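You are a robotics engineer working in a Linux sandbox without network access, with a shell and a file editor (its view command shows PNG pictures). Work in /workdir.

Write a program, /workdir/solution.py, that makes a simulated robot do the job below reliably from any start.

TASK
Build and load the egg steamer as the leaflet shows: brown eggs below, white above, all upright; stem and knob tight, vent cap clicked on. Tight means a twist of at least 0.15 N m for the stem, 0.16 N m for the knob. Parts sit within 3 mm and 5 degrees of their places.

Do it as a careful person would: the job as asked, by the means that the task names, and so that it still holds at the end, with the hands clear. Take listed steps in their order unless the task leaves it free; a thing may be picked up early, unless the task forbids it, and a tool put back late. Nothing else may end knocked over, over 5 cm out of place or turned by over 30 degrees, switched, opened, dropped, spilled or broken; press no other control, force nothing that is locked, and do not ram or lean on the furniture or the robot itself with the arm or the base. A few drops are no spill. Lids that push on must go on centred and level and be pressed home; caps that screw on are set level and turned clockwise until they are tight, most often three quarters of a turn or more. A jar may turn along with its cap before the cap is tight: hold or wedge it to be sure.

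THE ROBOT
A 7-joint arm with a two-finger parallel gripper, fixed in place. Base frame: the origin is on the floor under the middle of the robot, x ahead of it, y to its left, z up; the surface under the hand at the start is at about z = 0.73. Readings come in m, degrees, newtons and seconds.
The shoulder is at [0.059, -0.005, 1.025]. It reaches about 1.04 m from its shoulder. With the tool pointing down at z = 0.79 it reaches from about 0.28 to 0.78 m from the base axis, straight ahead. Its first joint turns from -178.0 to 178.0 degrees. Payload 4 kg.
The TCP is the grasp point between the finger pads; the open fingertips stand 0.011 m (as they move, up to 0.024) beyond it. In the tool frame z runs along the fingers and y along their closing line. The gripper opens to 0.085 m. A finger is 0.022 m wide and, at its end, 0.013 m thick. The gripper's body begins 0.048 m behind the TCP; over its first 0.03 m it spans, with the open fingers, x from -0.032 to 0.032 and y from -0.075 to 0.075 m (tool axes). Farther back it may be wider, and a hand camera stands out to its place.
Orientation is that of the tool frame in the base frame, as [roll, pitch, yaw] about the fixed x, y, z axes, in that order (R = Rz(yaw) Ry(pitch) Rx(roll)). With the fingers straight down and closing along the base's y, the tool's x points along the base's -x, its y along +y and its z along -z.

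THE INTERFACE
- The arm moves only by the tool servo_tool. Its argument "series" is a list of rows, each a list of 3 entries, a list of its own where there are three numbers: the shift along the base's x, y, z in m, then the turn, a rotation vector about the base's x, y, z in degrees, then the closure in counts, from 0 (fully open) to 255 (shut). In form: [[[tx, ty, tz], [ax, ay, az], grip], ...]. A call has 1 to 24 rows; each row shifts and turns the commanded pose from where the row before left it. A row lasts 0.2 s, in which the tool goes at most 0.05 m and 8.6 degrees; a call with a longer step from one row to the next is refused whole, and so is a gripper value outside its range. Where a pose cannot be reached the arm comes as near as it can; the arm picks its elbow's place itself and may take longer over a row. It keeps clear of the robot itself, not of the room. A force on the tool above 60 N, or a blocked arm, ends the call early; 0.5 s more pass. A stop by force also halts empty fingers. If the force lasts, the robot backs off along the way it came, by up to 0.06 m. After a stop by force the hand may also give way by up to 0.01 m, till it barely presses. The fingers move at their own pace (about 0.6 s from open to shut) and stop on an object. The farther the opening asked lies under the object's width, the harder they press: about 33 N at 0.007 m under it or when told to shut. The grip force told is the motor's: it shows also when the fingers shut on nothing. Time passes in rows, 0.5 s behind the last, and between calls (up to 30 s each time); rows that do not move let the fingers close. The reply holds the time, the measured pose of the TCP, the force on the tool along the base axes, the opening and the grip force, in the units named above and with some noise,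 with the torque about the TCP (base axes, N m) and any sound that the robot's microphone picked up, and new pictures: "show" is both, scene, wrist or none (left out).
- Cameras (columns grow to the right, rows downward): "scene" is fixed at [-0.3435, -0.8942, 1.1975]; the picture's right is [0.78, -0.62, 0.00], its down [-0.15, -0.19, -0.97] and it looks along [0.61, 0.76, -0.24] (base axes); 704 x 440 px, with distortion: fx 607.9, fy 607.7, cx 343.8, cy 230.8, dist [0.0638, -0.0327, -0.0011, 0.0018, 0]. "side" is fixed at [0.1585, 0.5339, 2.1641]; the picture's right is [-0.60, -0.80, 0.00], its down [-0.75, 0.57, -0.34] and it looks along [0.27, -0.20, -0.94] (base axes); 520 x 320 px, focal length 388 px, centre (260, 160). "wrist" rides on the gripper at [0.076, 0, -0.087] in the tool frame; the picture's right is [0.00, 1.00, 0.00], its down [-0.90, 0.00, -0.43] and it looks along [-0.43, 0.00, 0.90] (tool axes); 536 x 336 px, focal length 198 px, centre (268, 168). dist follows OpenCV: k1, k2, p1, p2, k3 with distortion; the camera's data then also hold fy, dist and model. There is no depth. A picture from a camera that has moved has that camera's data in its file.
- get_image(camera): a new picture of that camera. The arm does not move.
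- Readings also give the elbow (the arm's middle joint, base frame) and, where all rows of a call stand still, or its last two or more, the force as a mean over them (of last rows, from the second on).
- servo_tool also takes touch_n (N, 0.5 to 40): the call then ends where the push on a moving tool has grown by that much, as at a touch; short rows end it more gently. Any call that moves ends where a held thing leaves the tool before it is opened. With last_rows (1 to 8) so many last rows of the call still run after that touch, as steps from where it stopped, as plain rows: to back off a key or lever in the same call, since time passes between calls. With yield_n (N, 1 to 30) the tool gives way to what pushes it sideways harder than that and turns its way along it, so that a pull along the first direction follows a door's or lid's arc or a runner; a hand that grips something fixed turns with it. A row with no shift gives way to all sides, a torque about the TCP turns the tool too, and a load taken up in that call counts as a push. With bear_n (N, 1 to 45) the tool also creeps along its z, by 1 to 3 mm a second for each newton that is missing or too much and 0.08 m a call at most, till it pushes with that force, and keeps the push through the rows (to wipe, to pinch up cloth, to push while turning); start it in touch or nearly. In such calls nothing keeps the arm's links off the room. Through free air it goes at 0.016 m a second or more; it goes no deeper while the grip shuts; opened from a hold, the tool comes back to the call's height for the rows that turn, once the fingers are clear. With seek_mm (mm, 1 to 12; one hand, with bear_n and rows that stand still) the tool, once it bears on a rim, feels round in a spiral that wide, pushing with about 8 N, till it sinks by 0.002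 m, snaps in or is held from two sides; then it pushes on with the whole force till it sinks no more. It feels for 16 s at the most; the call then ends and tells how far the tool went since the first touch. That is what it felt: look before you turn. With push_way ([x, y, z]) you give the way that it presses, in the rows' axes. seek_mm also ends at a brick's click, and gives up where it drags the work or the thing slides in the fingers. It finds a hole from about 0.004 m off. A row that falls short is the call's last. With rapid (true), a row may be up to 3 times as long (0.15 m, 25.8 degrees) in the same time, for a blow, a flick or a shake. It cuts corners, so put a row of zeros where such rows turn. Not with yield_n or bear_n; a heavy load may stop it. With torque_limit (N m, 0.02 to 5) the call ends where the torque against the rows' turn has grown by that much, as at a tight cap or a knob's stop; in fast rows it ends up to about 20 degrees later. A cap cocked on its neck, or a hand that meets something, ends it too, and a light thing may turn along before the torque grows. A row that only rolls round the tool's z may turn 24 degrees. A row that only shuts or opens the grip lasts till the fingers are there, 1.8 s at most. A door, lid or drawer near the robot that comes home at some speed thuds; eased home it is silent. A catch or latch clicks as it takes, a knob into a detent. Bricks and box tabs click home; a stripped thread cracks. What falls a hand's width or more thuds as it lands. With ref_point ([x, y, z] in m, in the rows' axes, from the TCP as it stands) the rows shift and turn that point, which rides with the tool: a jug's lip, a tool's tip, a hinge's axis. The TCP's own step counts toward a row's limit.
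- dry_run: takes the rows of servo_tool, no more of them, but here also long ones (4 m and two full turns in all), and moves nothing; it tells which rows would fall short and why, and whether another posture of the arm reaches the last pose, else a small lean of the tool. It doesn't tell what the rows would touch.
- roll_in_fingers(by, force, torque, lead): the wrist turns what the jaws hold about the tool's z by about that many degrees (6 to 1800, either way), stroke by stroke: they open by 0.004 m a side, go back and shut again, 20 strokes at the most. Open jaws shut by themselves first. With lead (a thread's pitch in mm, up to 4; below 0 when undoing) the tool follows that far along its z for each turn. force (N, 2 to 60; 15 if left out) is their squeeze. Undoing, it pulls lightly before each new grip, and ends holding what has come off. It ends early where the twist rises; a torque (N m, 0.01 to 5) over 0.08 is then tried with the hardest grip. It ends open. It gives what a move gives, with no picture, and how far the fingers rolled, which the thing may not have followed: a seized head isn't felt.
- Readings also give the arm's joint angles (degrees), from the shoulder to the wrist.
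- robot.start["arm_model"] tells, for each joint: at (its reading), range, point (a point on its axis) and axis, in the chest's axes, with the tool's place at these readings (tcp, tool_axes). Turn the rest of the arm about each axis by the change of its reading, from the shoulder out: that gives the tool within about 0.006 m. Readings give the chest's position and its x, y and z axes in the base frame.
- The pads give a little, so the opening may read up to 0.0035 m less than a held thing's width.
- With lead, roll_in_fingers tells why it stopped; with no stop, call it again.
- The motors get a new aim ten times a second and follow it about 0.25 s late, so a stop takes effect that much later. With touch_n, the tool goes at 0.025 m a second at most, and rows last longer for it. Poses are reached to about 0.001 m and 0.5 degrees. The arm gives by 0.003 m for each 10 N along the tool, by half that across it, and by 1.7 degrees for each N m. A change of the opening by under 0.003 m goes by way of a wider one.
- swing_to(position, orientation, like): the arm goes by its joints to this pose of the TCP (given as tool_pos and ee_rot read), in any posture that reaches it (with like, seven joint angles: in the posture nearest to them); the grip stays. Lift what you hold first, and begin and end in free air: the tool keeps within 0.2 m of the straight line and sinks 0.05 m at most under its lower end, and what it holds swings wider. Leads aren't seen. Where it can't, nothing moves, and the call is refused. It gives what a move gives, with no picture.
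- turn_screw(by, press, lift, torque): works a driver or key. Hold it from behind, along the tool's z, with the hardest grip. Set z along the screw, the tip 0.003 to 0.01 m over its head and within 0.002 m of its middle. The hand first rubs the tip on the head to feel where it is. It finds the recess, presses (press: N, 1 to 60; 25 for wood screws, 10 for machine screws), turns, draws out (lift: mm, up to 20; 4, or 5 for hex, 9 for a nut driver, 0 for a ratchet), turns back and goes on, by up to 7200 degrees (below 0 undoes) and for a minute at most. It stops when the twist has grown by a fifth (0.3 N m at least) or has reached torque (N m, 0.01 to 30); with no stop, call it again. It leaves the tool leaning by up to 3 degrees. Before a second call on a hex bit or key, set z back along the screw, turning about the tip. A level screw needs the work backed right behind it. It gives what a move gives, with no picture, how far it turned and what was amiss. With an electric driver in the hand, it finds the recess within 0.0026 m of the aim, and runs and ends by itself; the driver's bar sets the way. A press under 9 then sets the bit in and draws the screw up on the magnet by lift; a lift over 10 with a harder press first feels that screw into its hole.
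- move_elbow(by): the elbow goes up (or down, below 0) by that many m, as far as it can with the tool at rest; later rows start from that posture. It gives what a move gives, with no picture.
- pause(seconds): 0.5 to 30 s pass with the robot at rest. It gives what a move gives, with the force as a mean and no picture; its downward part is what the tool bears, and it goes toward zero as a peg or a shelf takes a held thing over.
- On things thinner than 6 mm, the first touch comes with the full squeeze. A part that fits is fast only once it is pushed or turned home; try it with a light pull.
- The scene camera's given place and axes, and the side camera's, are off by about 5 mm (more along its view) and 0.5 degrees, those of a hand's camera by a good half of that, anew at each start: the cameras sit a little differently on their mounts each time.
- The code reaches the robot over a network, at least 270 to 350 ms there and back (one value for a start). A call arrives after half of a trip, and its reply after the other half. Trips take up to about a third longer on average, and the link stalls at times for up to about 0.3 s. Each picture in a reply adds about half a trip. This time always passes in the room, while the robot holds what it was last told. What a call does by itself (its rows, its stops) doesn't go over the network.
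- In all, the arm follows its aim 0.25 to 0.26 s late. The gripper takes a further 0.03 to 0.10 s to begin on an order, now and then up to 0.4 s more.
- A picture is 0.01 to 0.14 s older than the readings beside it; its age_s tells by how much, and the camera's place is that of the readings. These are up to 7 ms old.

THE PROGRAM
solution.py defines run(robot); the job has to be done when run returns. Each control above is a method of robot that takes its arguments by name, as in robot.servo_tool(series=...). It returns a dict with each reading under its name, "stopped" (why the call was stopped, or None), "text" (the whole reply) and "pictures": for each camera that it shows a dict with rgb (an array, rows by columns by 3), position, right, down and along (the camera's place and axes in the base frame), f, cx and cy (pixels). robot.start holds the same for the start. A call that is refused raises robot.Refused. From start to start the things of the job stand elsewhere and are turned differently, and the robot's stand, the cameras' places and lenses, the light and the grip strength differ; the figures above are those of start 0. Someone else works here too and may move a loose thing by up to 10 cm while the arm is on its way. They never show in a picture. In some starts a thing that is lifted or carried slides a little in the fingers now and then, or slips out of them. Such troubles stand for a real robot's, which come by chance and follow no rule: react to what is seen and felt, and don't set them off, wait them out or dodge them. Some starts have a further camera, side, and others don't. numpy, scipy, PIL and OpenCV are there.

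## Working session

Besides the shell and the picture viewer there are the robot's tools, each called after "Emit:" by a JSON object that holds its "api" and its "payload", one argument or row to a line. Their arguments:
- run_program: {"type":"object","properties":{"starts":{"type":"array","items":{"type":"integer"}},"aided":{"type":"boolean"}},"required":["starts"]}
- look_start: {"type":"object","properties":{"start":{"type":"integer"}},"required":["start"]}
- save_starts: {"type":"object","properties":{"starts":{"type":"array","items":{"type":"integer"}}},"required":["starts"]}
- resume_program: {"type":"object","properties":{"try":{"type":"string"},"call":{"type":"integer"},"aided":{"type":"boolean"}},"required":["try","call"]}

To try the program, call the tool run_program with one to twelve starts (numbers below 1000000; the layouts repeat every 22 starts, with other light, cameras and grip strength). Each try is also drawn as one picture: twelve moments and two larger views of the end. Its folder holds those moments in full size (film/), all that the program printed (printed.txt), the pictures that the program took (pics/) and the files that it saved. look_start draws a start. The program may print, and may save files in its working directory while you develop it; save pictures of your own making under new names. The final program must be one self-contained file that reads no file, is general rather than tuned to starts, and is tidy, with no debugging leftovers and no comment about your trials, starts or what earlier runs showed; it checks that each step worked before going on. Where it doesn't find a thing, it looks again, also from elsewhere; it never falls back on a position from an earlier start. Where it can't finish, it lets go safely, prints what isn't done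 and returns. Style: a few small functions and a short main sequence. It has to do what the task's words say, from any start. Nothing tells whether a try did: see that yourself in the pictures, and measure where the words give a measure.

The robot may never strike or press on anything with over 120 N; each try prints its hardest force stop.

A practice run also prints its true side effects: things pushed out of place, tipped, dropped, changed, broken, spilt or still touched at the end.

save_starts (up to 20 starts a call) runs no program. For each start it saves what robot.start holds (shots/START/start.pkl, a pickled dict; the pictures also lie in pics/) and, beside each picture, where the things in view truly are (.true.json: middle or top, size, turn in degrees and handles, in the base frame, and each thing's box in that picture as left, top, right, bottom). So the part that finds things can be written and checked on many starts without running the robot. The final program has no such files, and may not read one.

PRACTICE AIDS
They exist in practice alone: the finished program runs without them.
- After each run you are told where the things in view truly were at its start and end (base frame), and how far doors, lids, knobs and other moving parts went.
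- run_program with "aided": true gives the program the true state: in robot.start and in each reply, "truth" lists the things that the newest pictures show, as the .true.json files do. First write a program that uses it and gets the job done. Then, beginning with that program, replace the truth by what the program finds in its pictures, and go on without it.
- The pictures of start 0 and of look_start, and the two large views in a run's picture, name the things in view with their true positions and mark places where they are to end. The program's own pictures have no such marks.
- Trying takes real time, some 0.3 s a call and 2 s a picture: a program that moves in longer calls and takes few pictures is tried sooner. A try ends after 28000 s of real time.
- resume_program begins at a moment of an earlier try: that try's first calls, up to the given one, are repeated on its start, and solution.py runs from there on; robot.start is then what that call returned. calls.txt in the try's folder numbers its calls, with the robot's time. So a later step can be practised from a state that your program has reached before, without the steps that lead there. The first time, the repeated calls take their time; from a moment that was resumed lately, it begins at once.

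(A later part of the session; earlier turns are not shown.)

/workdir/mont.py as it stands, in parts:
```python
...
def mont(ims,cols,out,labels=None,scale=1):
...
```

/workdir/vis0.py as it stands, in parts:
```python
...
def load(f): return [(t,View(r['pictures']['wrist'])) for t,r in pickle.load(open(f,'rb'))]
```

```bash
cd /workdir && ls && cat lib1.py && cat vis0.py
```

```text
cal0.py
kin.py
last.py
lib0.py
lib1.py
m18.npy
meas1.py
mont.py
pics
runs
shots
solution.py
start0
v
vis0.py
import numpy as np, pickle, time
from scipy.spatial.transform import Rotation as Rot
np.set_printoptions(precision=4,suppress=True,linewidth=200)
UP=np.array([0,0,1.])
DOWN=np.diag([1.,-1,-1])
def wrap(a,period=360): return (a+period/2)%period-period/2
def azimuth(p): return np.degrees(np.arctan2(p[1],p[0]-0.06))
def level(a): return np.array([np.cos(np.radians(a)),np.sin(np.radians(a)),0])
def spin(v): return Rot.from_rotvec(v,degrees=True).as_matrix()
def turn_of(R): return Rot.from_matrix(R).as_rotvec(degrees=True)
def hand_axes(heading,tilt=0,toward=None):
    toward=heading if toward is None else toward
    return spin(tilt*level(toward-90))@spin(heading*UP)@DOWN
def split(R):
    axis=np.cross(-UP,R[:,2]);s=np.linalg.norm(axis)
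    lean=axis/max(s,1e-9)*np.degrees(np.arctan2(s,-R[2,2]))
    x=spin(-lean)@R[:,0]
    return np.degrees(np.arctan2(x[1],x[0])),lean
class Arm:
    def __init__(s,robot):
        s.robot=robot;s.grip=0;s.log=[];s.take(robot.start,True)
    def take(s,r,sync=False):
        s.r=r;s.pos=np.array(r['tool_pos']);s.axes=Rot.from_euler('xyz',r['ee_rot'],degrees=True).as_matrix()
        if sync or r['stopped']: s.aim=s.pos,s.axes
        return r
    def say(s,tag=''):
        r=s.r
        ex=[l for l in r['text'].split('\n') if l.split(':')[0] not in('t','tool_pos','ee_rot','contact_force','moment','width','finger_force','joint angles','elbow','chest position','chest axes',"joints allow a turn about the tool's z of")]
        print(tag,'t',r['t'],r['tool_pos'],'e',np.round(1000*(s.pos-s.aim[0]),1),'F',r['contact_force'],'M',r['moment'],'w',r['width'],r['finger_force'],'q',np.round(r['joint angles']).astype(int),ex or '')
    def rows(s,poses,**kw):
        for i in range(0,len(poses),24):
            series=[]
            for p,R in poses[i:i+24]:
                series.append([(p-s.aim[0]).tolist(),turn_of(R@s.aim[1].T).tolist(),int(s.grip)]);s.aim=p,R
            s.take(s.robot.servo_tool(series=series,**kw))
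            if s.r['stopped']:break
        return s.r['stopped']
    def path(s,p,R,step=0.04,dstep=7):
        ends=[]
        for q,A in (s.aim,(p,R)):
            h,lean=split(A);az=azimuth(q)
            ends.append(np.r_[np.hypot(q[0]-0.06,q[1]),az,q[2],az+wrap(h-az),lean])
        a,b=ends
        n=int(np.ceil(max(1.1*np.linalg.norm(p-s.aim[0])/step,np.linalg.norm(b[3:]-a[3:])/dstep,1)))
        return [(c[0]*level(c[1])+[0.06,0,c[2]],spin(c[4:])@spin(c[3]*UP)@DOWN) for c in np.linspace(a,b,n+1)[1:]]
    def go(s,p=None,R=None,step=0.04,still=0,check=True,**kw):
        p=s.aim[0] if p is None else np.array(p,float);R=s.aim[1] if R is None else R
        st=s.rows(s.path(p,R,step)+[(p,R)]*still,**kw)
        if check and (st or np.linalg.norm(s.pos-p)>0.008 or np.linalg.norm(turn_of(s.axes@R.T))>3):
            s.say('FAIL');s.save();raise RuntimeError('move')
        return st
    def exact(s,p,R=None,tol=0.0004,n=6):
        p=np.array(p,float);s.go(p,R,step=0.02);E=[]
        for i in range(n):
            e=p-s.pos;E.append(round(1000*np.linalg.norm(e),1))
            if np.linalg.norm(e)<tol:break
            s.go(s.aim[0]+e*0.7)
        print('   exact',E)
    def fingers(s,g):
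        s.grip=g;s.rows([s.aim])
    def swing(s,p,R,like=None):
        kw={} if like is None else dict(like=like)
        s.take(s.robot.swing_to(position=list(map(float,p)),orientation=Rot.from_matrix(R).as_euler('xyz',degrees=True).tolist(),**kw));s.aim=np.array(p,float),R
    def pic(s,tag,cam='wrist'):
        r=s.robot.get_image(camera=cam);r['pose']=s.r;s.log.append((tag,r));return r
    def look(s,tag,T,yaw,tilt,dist,az=None):
        R=hand_axes(yaw,tilt,az);cam=np.array(T)-R@np.array([-0.43,0,0.903])*dist+R@np.array([0.9,0,0.43])*(-0.1*dist)
        s.go(cam-R@np.array([0.076,0,-0.087]),R,still=1);return s.pic(tag)
    def save(s): pickle.dump(s.log,open('log.pkl','wb'))
import numpy as np, cv2, pickle
from scipy.spatial.transform import Rotation as Rot
from scipy.optimize import least_squares
np.set_printoptions(precision=4,suppress=True,linewidth=200)
class View:
    def __init__(s,p):
        s.rgb=p['rgb'].astype(np.float32);s.pos=np.array(p['position'])
        s.R=Rot.from_matrix(np.array([p['right'],p['down'],p['along']]).T).as_matrix();s.f=p['f'];s.c=np.array([p['cx'],p['cy']])
    def eye(s,m): return s.pos+s.R@m[:3]
    def project(s,P,m):
        q=((P-s.pos)@s.R-m[:3])@Rot.from_rotvec(m[3:6]).as_matrix()
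        u=q[:,:2]/q[:,2:]
        if len(m)>6: u=u*(1+m[6]+m[7]*(u**2).sum(1,keepdims=True))
        return s.c+s.f*u
def edges(v,uv,n,L,chan=None):
    t=np.arange(-L-1,L+1.01,0.5)
    P=(uv[:,None]+n[:,None]*t[None,:,None]).astype(np.float32)
    prof=cv2.remap(v.rgb,P[...,0],P[...,1],cv2.INTER_CUBIC,borderValue=(np.nan,)*3)
    d=prof[:,4:]-prof[:,:-4]
    g=np.linalg.norm(d,axis=2) if chan is None else np.maximum(-d@np.array(chan),0)
    ok=np.isfinite(g).all(1);g=np.nan_to_num(g)
    k=np.clip(g.argmax(1),1,g.shape[1]-2);i=np.arange(len(g))
    a,b,c=g[i,k-1],g[i,k],g[i,k+1]
    ok&=(b>a)&(b>=c)&(b>12)
    off=t[k+2]+0.25*(a-c)/np.minimum(a-2*b+c,-1e-6)
    return uv+n*off[:,None],ok
def ring(r,z,n=60,c=(0,0)):
    a=np.arange(n)*2*np.pi/n
    return np.c_[c[0]+r*np.cos(a),c[1]+r*np.sin(a),np.full(n,z)],np.c_[np.cos(a),np.sin(a),np.zeros(n)]
def load(f): return [(t,View(r['pictures']['wrist'])) for t,r in pickle.load(open(f,'rb'))]
```

```bash
cd /workdir && cat cal0.py && cat mont.py && cat kin.py && tail -60 solution.py && ls runs runs/013_start0
```

```text
from vis0 import *
from mont import mont
V=[v for t,v in load('runs/003_start18/log.pkl') if t=='rack']+[v for t,v in load('runs/004_start18/log.pkl')[:6]]
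def model(x,v,side=None):
    m=x[:8];c=x[8:11];yaw=x[11];R,rh,rp,th,rb,hb=x[12:18]
    out=[]
    for j in range(6):
        if j==0: P,N=ring(R,0,90);sg=1
        elif j<5: a=yaw+np.pi/4+j*np.pi/2;P,N=ring(rh,0,30,(rp*np.cos(a),rp*np.sin(a)));sg=-1
        else: P,N=ring(rb,hb,12);sg=-1
        P=P+c;N=N*sg
        if j<5:P[:,2]+=np.where(((v.eye(M0)-P)*N).sum(1)>0,0,th)
        out.append((P,N))
    return np.vstack([o[0] for o in out]),np.vstack([o[1] for o in out])
x=np.r_[np.zeros(8),0.663,0.265,0.73,0,0.084,0.018,0.052,0.003,0.0045,0.022,0];M0=np.zeros(8)
for it,L in enumerate([10,8,5,3,2,2,2]):
    obs=[]
    for v in V:
        P,N=model(x,v);uv=v.project(P,x[:8]);n=v.project(P+N*1e-4,x[:8])-uv
        T=np.cross([0,0,1],N);t=v.project(P+T*1e-4,x[:8])-uv;t/=np.linalg.norm(t,axis=1)[:,None];nn=np.c_[-t[:,1],t[:,0]];nn*=np.sign((nn*n).sum(1))[:,None]
        e,ok=edges(v,uv,nn,L,[.5,.3,-.8]);ok&=uv[:,1]<200+0*(abs(uv[:,0]-268))
        if it<3: ok[-12:]=False
        obs.append((e,nn,ok))
    def res(y):
        z=x.copy();z[free]=y
        return np.concatenate([(((v.project(model(z,v)[0],z[:8])-e)*n).sum(1)+z[18])[ok] for v,(e,n,ok) in zip(V,obs)])
    free=list(range(6))+[8,9,11,13,14] if it<3 else list(range(6))+[8,9,10,11,12,13,14,15,16,17]+([6,7] if it==6 else [])+([18] if it>4 else [])
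    s=least_squares(res,x[free],loss='cauchy',f_scale=0.3 if it>2 else 1,x_scale='jac');x[free]=s.x
    print(it,np.median(abs(s.fun)).round(3),(x[:3]*1000).round(2),np.degrees(x[3:6]).round(2),x[6:8],(x[8:]*1000).round(2))
    if it==5: np.save('m18.npy',x[:6])
I=[]
for v,(e,n,ok) in zip(V,obs):
    im=cv2.resize(v.rgb[:,:,::-1].astype(np.uint8),None,fx=3,fy=3,interpolation=cv2.INTER_NEAREST)
    for p in v.project(model(x,v)[0],x[:8]): cv2.circle(im,tuple((p*3+1).astype(int)),1,(255,0,0),-1)
    I.append(im[60:700,480:1120])
mont(I[:3],3,'v/a.png')
import cv2,numpy as np,sys
def mont(ims,cols,out,labels=None,scale=1):
    ims=[cv2.resize(i,None,fx=scale,fy=scale,interpolation=cv2.INTER_CUBIC) if scale!=1 else i.copy() for i in ims]
    h=max(i.shape[0] for i in ims);w=max(i.shape[1] for i in ims)
    rows=(len(ims)+cols-1)//cols
    M=np.zeros((rows*h,cols*w,3),np.uint8)
    for k,i in enumerate(ims):
        if labels: cv2.putText(i,str(labels[k]),(3,14),0,0.5,(0,255,255),1)
        M[k//cols*h:k//cols*h+i.shape[0],k%cols*w:k%cols*w+i.shape[1]]=i
    cv2.imwrite(out,M)
import numpy as np
from scipy.spatial.transform import Rotation as Rot
from scipy.optimize import least_squares
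def fk(m,q,chest=(0,0,1.025),pts=False):
    R=np.eye(3);t=np.zeros(3);P=[]
    for a,p,ax,qq in zip(m['at'],m['point'],m['axis'],q):
        p=np.array(p);ax=np.array(ax)/np.linalg.norm(ax)
        P.append(R@p+t+chest)
        Rj=Rot.from_rotvec(ax*np.radians(qq-a)).as_matrix()
        t=t+R@(p-Rj@p);R=R@Rj
    out=R@np.array(m['tcp'])+t+chest,R@np.array(m['tool_axes']).T
    return out+(np.array(P),) if pts else out
        print(tag,'t',r['t'],r['tool_pos'],'e',np.round(1000*(s.pos-s.aim[0]),1),'F',r['contact_force'],'M',r['moment'],'w',r['width'],r['finger_force'],'q',np.round(r['joint angles']).astype(int),ex or '')
    def rows(s,poses,**kw):
        for i in range(0,len(poses),24):
            series=[]
            for p,R in poses[i:i+24]:
                series.append([(p-s.aim[0]).tolist(),turn_of(R@s.aim[1].T).tolist(),int(s.grip)]);s.aim=p,R
            s.take(s.robot.servo_tool(series=series,**kw))
            if s.r['stopped']:break
        return s.r['stopped']
    def path(s,p,R,step=0.04,dstep=7):
        ends=[]
        for q,A in (s.aim,(p,R)):
            h,lean=split(A);az=azimuth(q)
            ends.append(np.r_[np.hypot(q[0]-0.06,q[1]),az,q[2],az+wrap(h-az),lean])
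        a,b=ends
        n=int(np.ceil(max(1.1*np.linalg.norm(p-s.aim[0])/step,np.linalg.norm(b[3:]-a[3:])/dstep,1)))
        return [(c[0]*level(c[1])+[0.06,0,c[2]],spin(c[4:])@spin(c[3]*UP)@DOWN) for c in np.linspace(a,b,n+1)[1:]]
    def go(s,p=None,R=None,step=0.04,still=0,check=True,**kw):
        p=s.aim[0] if p is None else np.array(p,float);R=s.aim[1] if R is None else R
        st=s.rows(s.path(p,R,step)+[(p,R)]*still,**kw)
        if check and (st or np.linalg.norm(s.pos-p)>0.008 or np.linalg.norm(turn_of(s.axes@R.T))>3):
            s.say('FAIL');s.save();raise RuntimeError('move')
        return st
    def exact(s,p,R=None,tol=0.0004,n=6):
        p=np.array(p,float);s.go(p,R,step=0.02);E=[]
        for i in range(n):
            e=p-s.pos;E.append(round(1000*np.linalg.norm(e),1))
            if np.linalg.norm(e)<tol:break
            s.go(s.aim[0]+e*0.7)
        print('   exact',E)
    def fingers(s,g):
        s.grip=g;s.rows([s.aim])
    def swing(s,p,R,like=None):
        kw={} if like is None else dict(like=like)
        s.take(s.robot.swing_to(position=list(map(float,p)),orientation=Rot.from_matrix(R).as_euler('xyz',degrees=True).tolist(),**kw));s.aim=np.array(p,float),R
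    def pic(s,tag,cam='wrist'):
        r=s.robot.get_image(camera=cam);r['pose']=s.r;s.log.append((tag,r));return r
    def look(s,tag,T,yaw,tilt,dist,az=None):
        R=hand_axes(yaw,tilt,az);cam=np.array(T)-R@np.array([-0.43,0,0.903])*dist+R@np.array([0.9,0,0.43])*(-0.1*dist)
        s.go(cam-R@np.array([0.076,0,-0.087]),R,still=1);return s.pic(tag)
    def save(s): pickle.dump(s.log,open('log.pkl','wb'))
def polar(r,az,z): return r*level(az)+[0.06,0,z]
def run(robot):
    a=Arm(robot);T0=time.time();print(T0)
    a.go([a.pos[0],a.pos[1],max(a.pos[2],1.06)])
    a.swing(polar(0.38,60,1.15),hand_axes(60,20),[60,10,0,95,0,55,0])
    for az in (60,20,-20,-60):
        a.go(polar(0.38,az,1.15),hand_axes(az,20),step=0.045);a.pic('wide')
    T={}
    for t,r in a.log:
        for x in r['truth']:
            if 'centre' in x:T[x['name'],tuple(x['centre'])]=x
    pan=[np.array(k[1]) for k in T if k[0]=='steamer pan'][0];c=azimuth(pan)
    for r,d,tilt in [(0.38,-40,0),(0.38,-5,0),(0.38,35,0),(0.6,38,25),(0.62,15,25),(0.58,-10,25),(0.55,-38,25)]:
        a.go(polar(r,c+d,1.05),hand_axes(c+d,tilt),step=0.045);a.pic('survey')
    rack=min([np.array(k[1]) for k in T if k[0]=='egg rack'],key=lambda p:np.hypot(*p[:2]));c=azimuth(rack)
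    a.go(polar(0.55,c,1.05),hand_axes(c,15))
    for h,tilt in [(80,20),(0,40),(-80,20)]:
        a.look('cal',rack,c+h,tilt,0.24,c);a.say()
    a.save();print(time.time()-T0)
runs:
003_start18
004_start18
005_start18
006_start18
007_start18
008_start18
009_start18
010_start18
011_start18
012_start18
013_start0
013_start1
013_start14
013_start5
013_start6
013_start7

runs/013_start0:
calls.txt
film
film.png
log.pkl
pics
printed.txt
solution.py
```

```bash
cd /workdir && python3 -c "
from vis0 import *
from mont import mont
L=load('runs/013_start1/log.pkl')
mont([v.rgb[:,:,::-1].astype(np.uint8) for t,v in L[:12]],3,'v/a.png',[f'{i} {t}' for i,(t,v) in enumerate(L)])
import pickle
r=pickle.load(open('runs/013_start1/log.pkl','rb'))
T={}
for t,x in r:
    for y in x['truth']: T[y['name'],tuple(y.get('centre',[0]))]=y
for k,y in T.items(): print(y)
"
```

```text
{'name': 'steamer pan', 'centre': [0.563, 0.116, 0.757], 'size': [0.244, 0.196, 0.054], 'yaw': -94.0, 'tilt': 0, 'foot_top_z': [0.73, 0.784]}
{'name': 'egg rack', 'centre': [0.816, 0.478, 0.741], 'size': [0.168, 0.168, 0.022], 'yaw': -30.0, 'tilt': 0, 'foot_top_z': [0.73, 0.752]}
{'name': 'egg rack', 'centre': [0.786, 0.233, 0.741], 'size': [0.168, 0.168, 0.022], 'yaw': -92.0, 'tilt': 0, 'foot_top_z': [0.73, 0.752]}
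{'name': 'large egg', 'centre': [0.471, 0.588, 0.758], 'size': [0.043, 0.043, 0.056], 'yaw': -90.0, 'tilt': 0, 'foot_top_z': [0.73, 0.786]}
{'name': 'large egg', 'centre': [0.46, 0.45, 0.758], 'size': [0.043, 0.043, 0.056], 'yaw': -179.0, 'tilt': 0, 'foot_top_z': [0.73, 0.786]}
{'name': 'large egg', 'centre': [0.548, 0.385, 0.765], 'size': [0.043, 0.043, 0.056], 'yaw': -96.0, 'tilt': 0, 'foot_top_z': [0.737, 0.793]}
{'name': 'large egg', 'centre': [0.541, 0.322, 0.765], 'size': [0.043, 0.043, 0.056], 'yaw': -96.0, 'tilt': 0, 'foot_top_z': [0.737, 0.793]}
{'name': 'large egg', 'centre': [0.539, 0.606, 0.758], 'size': [0.043, 0.043, 0.056], 'yaw': 113.0, 'tilt': 0, 'foot_top_z': [0.73, 0.786]}
{'name': 'large egg', 'centre': [0.641, 0.582, 0.758], 'size': [0.043, 0.043, 0.056], 'yaw': 0.0, 'tilt': 0, 'foot_top_z': [0.73, 0.786]}
{'name': 'large egg', 'centre': [0.611, 0.378, 0.765], 'size': [0.043, 0.043, 0.056], 'yaw': -96.0, 'tilt': 0, 'foot_top_z': [0.737, 0.793]}
{'name': 'large egg', 'centre': [0.444, 0.53, 0.751], 'size': [0.043, 0.043, 0.056], 'yaw': 79.0, 'tilt': 104, 'foot_top_z': [0.72, 0.782]}
{'name': 'steamer dome', 'centre': [0.71, -0.146, 0.81], 'size': [0.184, 0.181, 0.16], 'yaw': -7.0, 'tilt': 0, 'foot_top_z': [0.73, 0.89]}
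{'name': 'stem', 'centre': [0.738, 0.008, 0.769], 'size': [0.022, 0.022, 0.078], 'yaw': -150.0, 'tilt': 0, 'foot_top_z': [0.73, 0.808]}
{'name': 'knob', 'centre': [0.524, -0.058, 0.74], 'size': [0.028, 0.028, 0.021], 'yaw': -152.0, 'tilt': 0, 'foot_top_z': [0.73, 0.751]}
{'name': 'vent cap', 'centre': [0.555, -0.133, 0.737], 'size': [0.03, 0.03, 0.015], 'yaw': -52.0, 'tilt': 0, 'foot_top_z': [0.73, 0.745]}
{'name': 'red checked towel', 'centre': [0.561, -0.374, 0.75], 'corners': [[0.625, -0.294, 0.754], [0.485, -0.294, 0.743], [0.482, -0.446, 0.735], [0.63, -0.441, 0.735]], 'top_z': 0.781}
{'name': 'egg holder', 'centre': [0.583, 0.413, 0.74], 'size': [0.258, 0.134, 0.02], 'yaw': -96.0, 'tilt': 0, 'foot_top_z': [0.73, 0.75]}
{'name': 'leaflet', 'centre': [0.985, 0.085, 0.863], 'size': [0.42, 0.193, 0.265], 'yaw': -90.0, 'tilt': 0, 'foot_top_z': [0.73, 0.995]}
```

View /workdir/v/a.png

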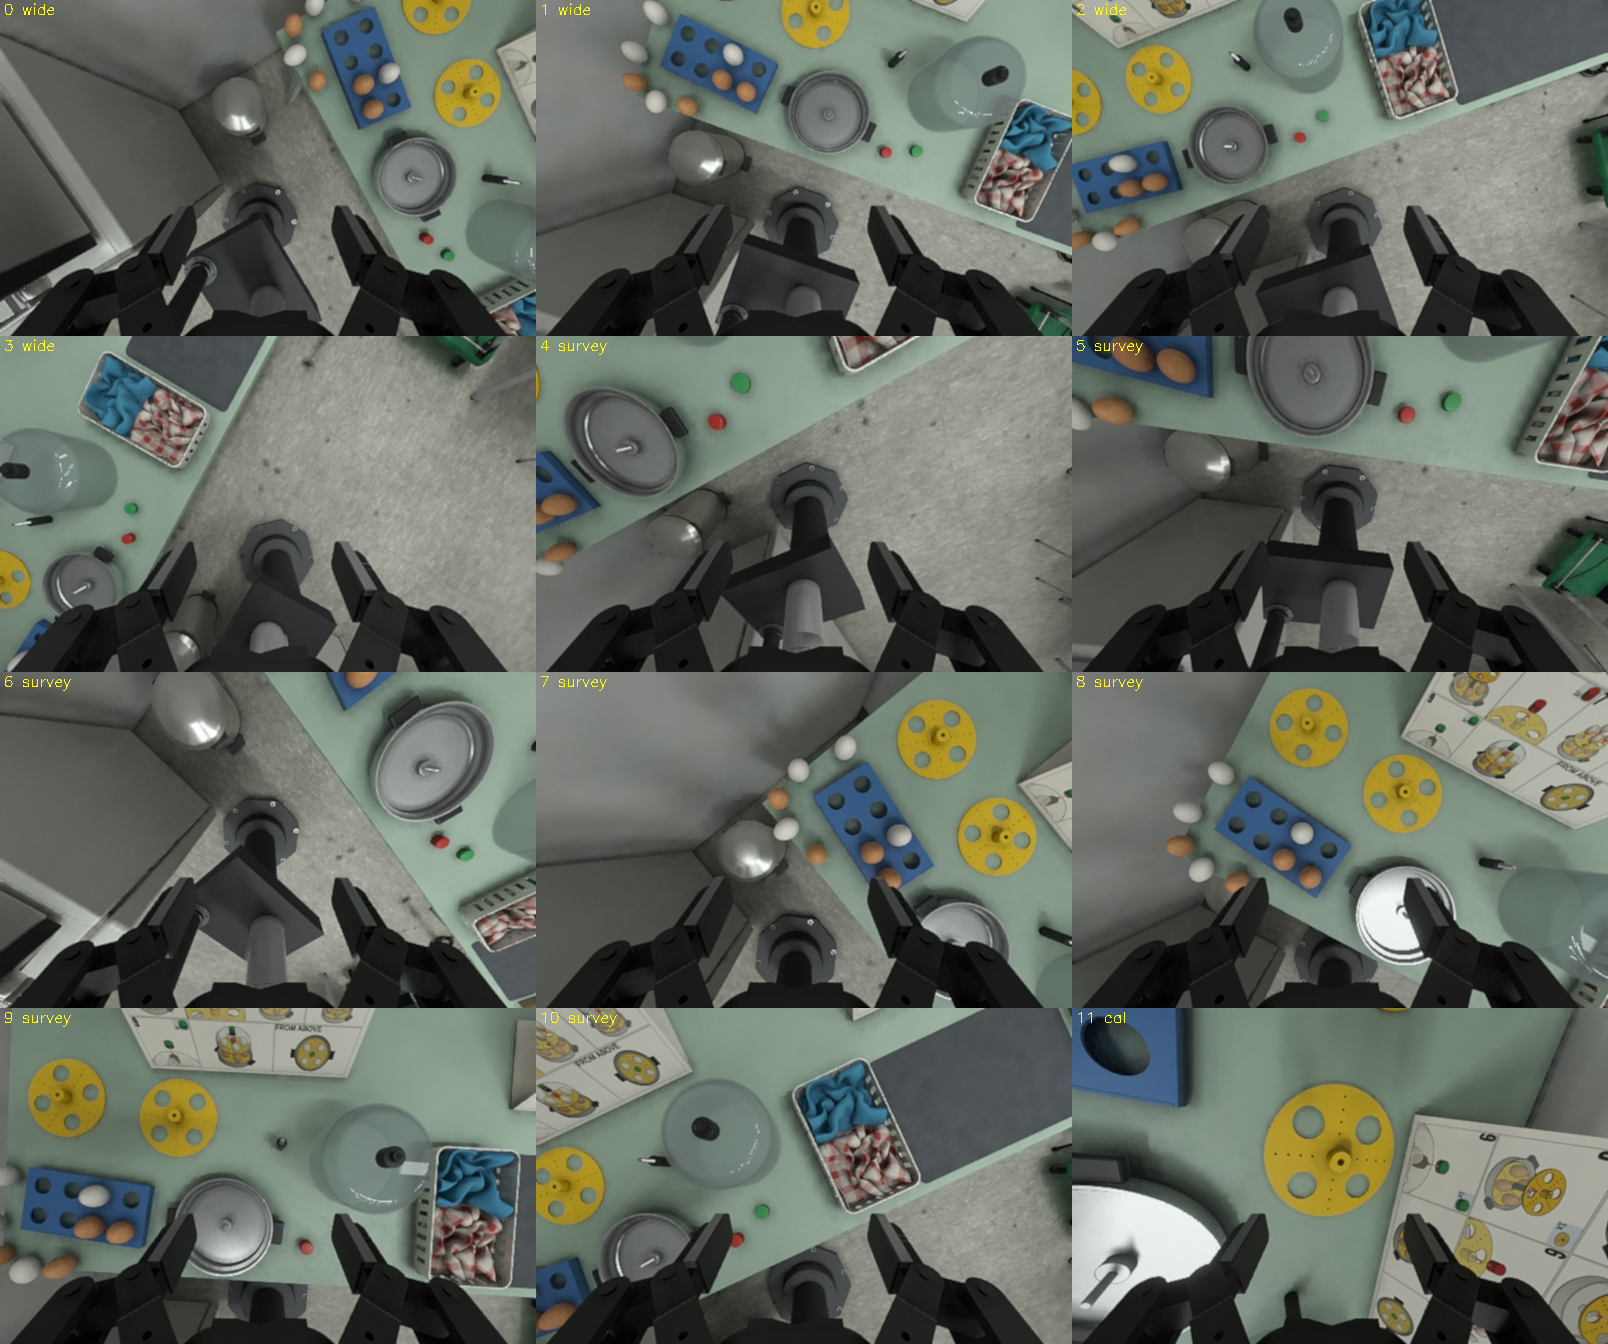

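View /workdir/start0/pics/000_scene.png

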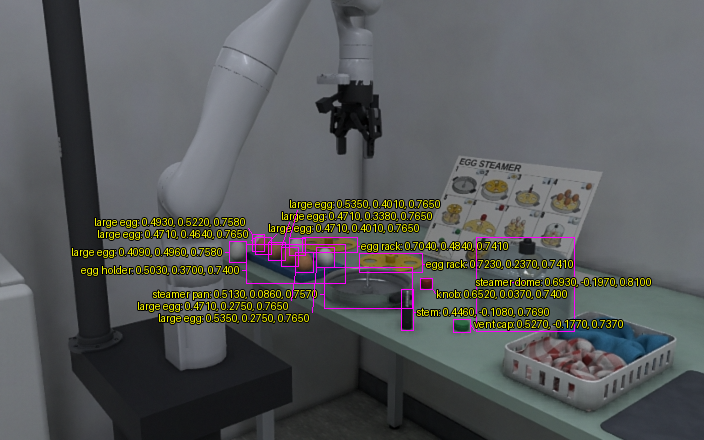

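```bash
cd /workdir && cat > truth.py <<'E'
import json,glob,pickle,numpy as np
def truth(s):
    T={}
    for f in glob.glob(f'shots/{s%22}/pics/*.true.json'):
        j=json.load(open(f)); j=j if isinstance(j,list) else j.get('things',j)
        for y in j: T[y['name'],tuple(y.get('centre',[0]))]=y
    return list(T.values())
E
python3 -c "
from truth import *
az=lambda p:np.degrees(np.arctan2(p[1],p[0]-.06))
for s in range(22):
    st=pickle.load(open(f'shots/{s}/start.pkl','rb'));T=[t for t in truth(s) if t['name'] in('steamer pan','egg rack','large egg','steamer dome','stem','knob','vent cap')]
    a0=az(st['tool_pos']);A=[az(t['centre'])-a0 for t in T];R=[np.hypot(t['centre'][0]-.06,t['centre'][1]) for t in T]
    pan=[t for t in T if t['name']=='steamer pan'][0]
    L=[t for t in truth(s) if t['name']=='leaflet'][0];y=np.radians(L['yaw']);u=np.array([np.cos(y),np.sin(y)]);n=np.array([-u[1],u[0]])
    D=[]
    for t in T:
        d=np.array(t['centre'][:2])-L['centre'][:2];D.append((round(float(np.hypot(max(abs(d@u)-.21,0),max(abs(d@n)-.0965,0))),3),t['name']))
    print(s,len(T),st['tool_pos'],st['ee_rot'],'a0 %.0f rel %.0f..%.0f pan %.0f r %.2f..%.2f'%(a0,min(A),max(A),az(pan['centre'])-a0,min(R),max(R)),sorted(D)[:2])
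"
```

```text
Traceback (most recent call last):
  File "<string>", line 8, in <module>
    L=[t for t in truth(s) if t['name']=='leaflet'][0];y=np.radians(L['yaw']);u=np.array([np.cos(y),np.sin(y)]);n=np.array([-u[1],u[0]])
      ~~~~~~~~~~~~~~~~~~~~~~~~~~~~~~~~~~~~~~~~~~~~~^^^
IndexError: list index out of range
```

```bash
cd /workdir && ls shots/0 shots/0/pics; head -c 600 shots/0/pics/*scene*.true.json; ls shots/0/*.json
```

```text
shots/0:
pics
start.pkl

shots/0/pics:
000_scene.json
000_scene.png
000_scene.true.json
000_side.json
000_side.png
000_side.true.json
000_wrist.json
000_wrist.png
000_wrist.true.json
{"time_s": 0.0, "things": [{"name": "steamer pan", "centre": [0.513, 0.086, 0.757], "size": [0.244, 0.196, 0.054], "yaw": -91.0, "tilt": 0, "foot_top_z": [0.73, 0.784], "box": [324, 267, 412, 308]}, {"name": "egg rack", "centre": [0.704, 0.484, 0.741], "size": [0.168, 0.168, 0.022], "yaw": 83.0, "tilt": 0, "foot_top_z": [0.73, 0.752], "box": [302, 237, 357, 252]}, {"name": "egg rack", "centre": [0.723, 0.237, 0.741], "size": [0.168, 0.168, 0.022], "yaw": -92.0, "tilt": 0, "foot_top_z": [0.73, 0.752], "box": [359, 253, 422, 272]}, {"name": "large egg", "centre": [0.471, 0.464, 0.765], "size": [ls: cannot access 'shots/0/*.json': No such file or directory
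```

```bash
cd /workdir && python3 -c "
from truth import *
az=lambda p:np.degrees(np.arctan2(p[1],p[0]-.06))
for s in range(22):
    st=pickle.load(open(f'shots/{s}/start.pkl','rb'));T=[t for t in truth(s) if t['name'] in('steamer pan','egg rack','large egg','steamer dome','stem','knob','vent cap')]
    a0=az(st['tool_pos']);A=[az(t['centre'])-a0 for t in T];R=[np.hypot(t['centre'][0]-.06,t['centre'][1]) for t in T]
    pan=[t for t in T if t['name']=='steamer pan'][0]
    print(s,len(T),st['tool_pos'],st['ee_rot'],'a0 %.0f rel %.0f..%.0f pan %.0f r %.2f..%.2f'%(a0,min(A),max(A),az(pan['centre'])-a0,min(R),max(R)),set(t['name'] for t in truth(s))-set(t['name'] for t in T))
"
```

```text
0 15 [0.4991, 0.1197, 1.0511] [-180.0, 0.1, 180.0] a0 15 rel -36..40 pan -4 r 0.40..0.81 {'egg holder'}
1 15 [0.499, 0.0376, 1.0117] [-180.0, 0.0, -180.0] a0 5 rel -20..50 pan 8 r 0.47..0.89 set()
2 15 [0.3536, 0.2937, 1.0386] [-180.0, 0.0, 180.0] a0 45 rel -76..8 pan -36 r 0.34..0.85 {'egg holder'}
3 15 [0.5407, -0.0554, 1.0071] [-180.0, 0.1, 180.0] a0 -7 rel -13..61 pan 23 r 0.30..0.84 {'blue dishcloth'}
4 15 [0.5435, -0.0172, 1.0006] [180.0, 0.1, -180.0] a0 -2 rel -23..55 pan 14 r 0.43..0.80 set()
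5 15 [0.1588, 0.4315, 1.035] [-180.0, 0.0, -180.0] a0 77 rel -117..-23 pan -64 r 0.34..0.70 {'egg holder'}
6 15 [0.3325, 0.2538, 0.9802] [180.0, 0.0, -180.0] a0 43 rel -72..18 pan -28 r 0.35..0.80 {'egg holder'}
7 15 [0.4511, 0.0892, 1.0802] [180.0, 0.0, -180.0] a0 13 rel -35..46 pan 2 r 0.34..0.87 set()
8 15 [0.4254, 0.3381, 0.9887] [-180.0, 0.0, 180.0] a0 43 rel -52..19 pan -20 r 0.38..0.85 {'egg holder'}
9 15 [0.5133, -0.0159, 1.0478] [-180.0, 0.0, -180.0] a0 -2 rel -12..60 pan 18 r 0.40..0.87 set()
10 15 [0.2014, 0.4133, 1.0733] [-180.0, 0.0, 180.0] a0 71 rel -111..-9 pan -59 r 0.28..0.74 {'egg holder'}
11 15 [0.4952, -0.0066, 1.0029] [180.0, 0.1, 180.0] a0 -1 rel -30..49 pan 10 r 0.42..0.81 set()
12 15 [0.5161, -0.1471, 1.0271] [180.0, 0.0, 180.0] a0 -18 rel -5..68 pan 32 r 0.46..0.89 {'red checked towel'}
13 15 [0.5431, 0.0182, 0.983] [-180.0, 0.1, -180.0] a0 2 rel -31..49 pan 13 r 0.50..0.91 set()
14 15 [0.4485, -0.2718, 1.0393] [-179.9, 0.0, 180.0] a0 -35 rel -63..43 pan -18 r 0.37..0.76 {'egg holder'}
15 15 [0.3562, 0.3039, 1.0249] [180.0, 0.0, -180.0] a0 46 rel -55..13 pan -24 r 0.39..0.91 {'egg holder'}
16 15 [0.4972, -0.0241, 0.9915] [-180.0, 0.1, -180.0] a0 -3 rel -33..57 pan 12 r 0.41..0.78 set()
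17 15 [0.3595, 0.2865, 1.0713] [180.0, 0.0, 180.0] a0 44 rel -83..13 pan -33 r 0.34..0.77 {'egg holder'}
18 15 [0.5308, 0.0136, 1.0261] [-180.0, 0.0, -180.0] a0 2 rel -28..58 pan 15 r 0.32..0.80 {'leaflet'}
19 15 [0.3504, 0.2977, 1.051] [180.0, 0.0, 180.0] a0 46 rel -59..13 pan -29 r 0.30..0.83 {'egg holder'}
20 15 [0.2284, 0.3868, 1.0359] [-180.0, 0.0, -180.0] a0 66 rel -90..-8 pan -50 r 0.30..0.84 {'egg holder'}
21 15 [0.2235, 0.4171, 0.9908] [180.0, 0.0, -180.0] a0 69 rel -94..-13 pan -57 r 0.43..0.82 {'egg holder'}
```

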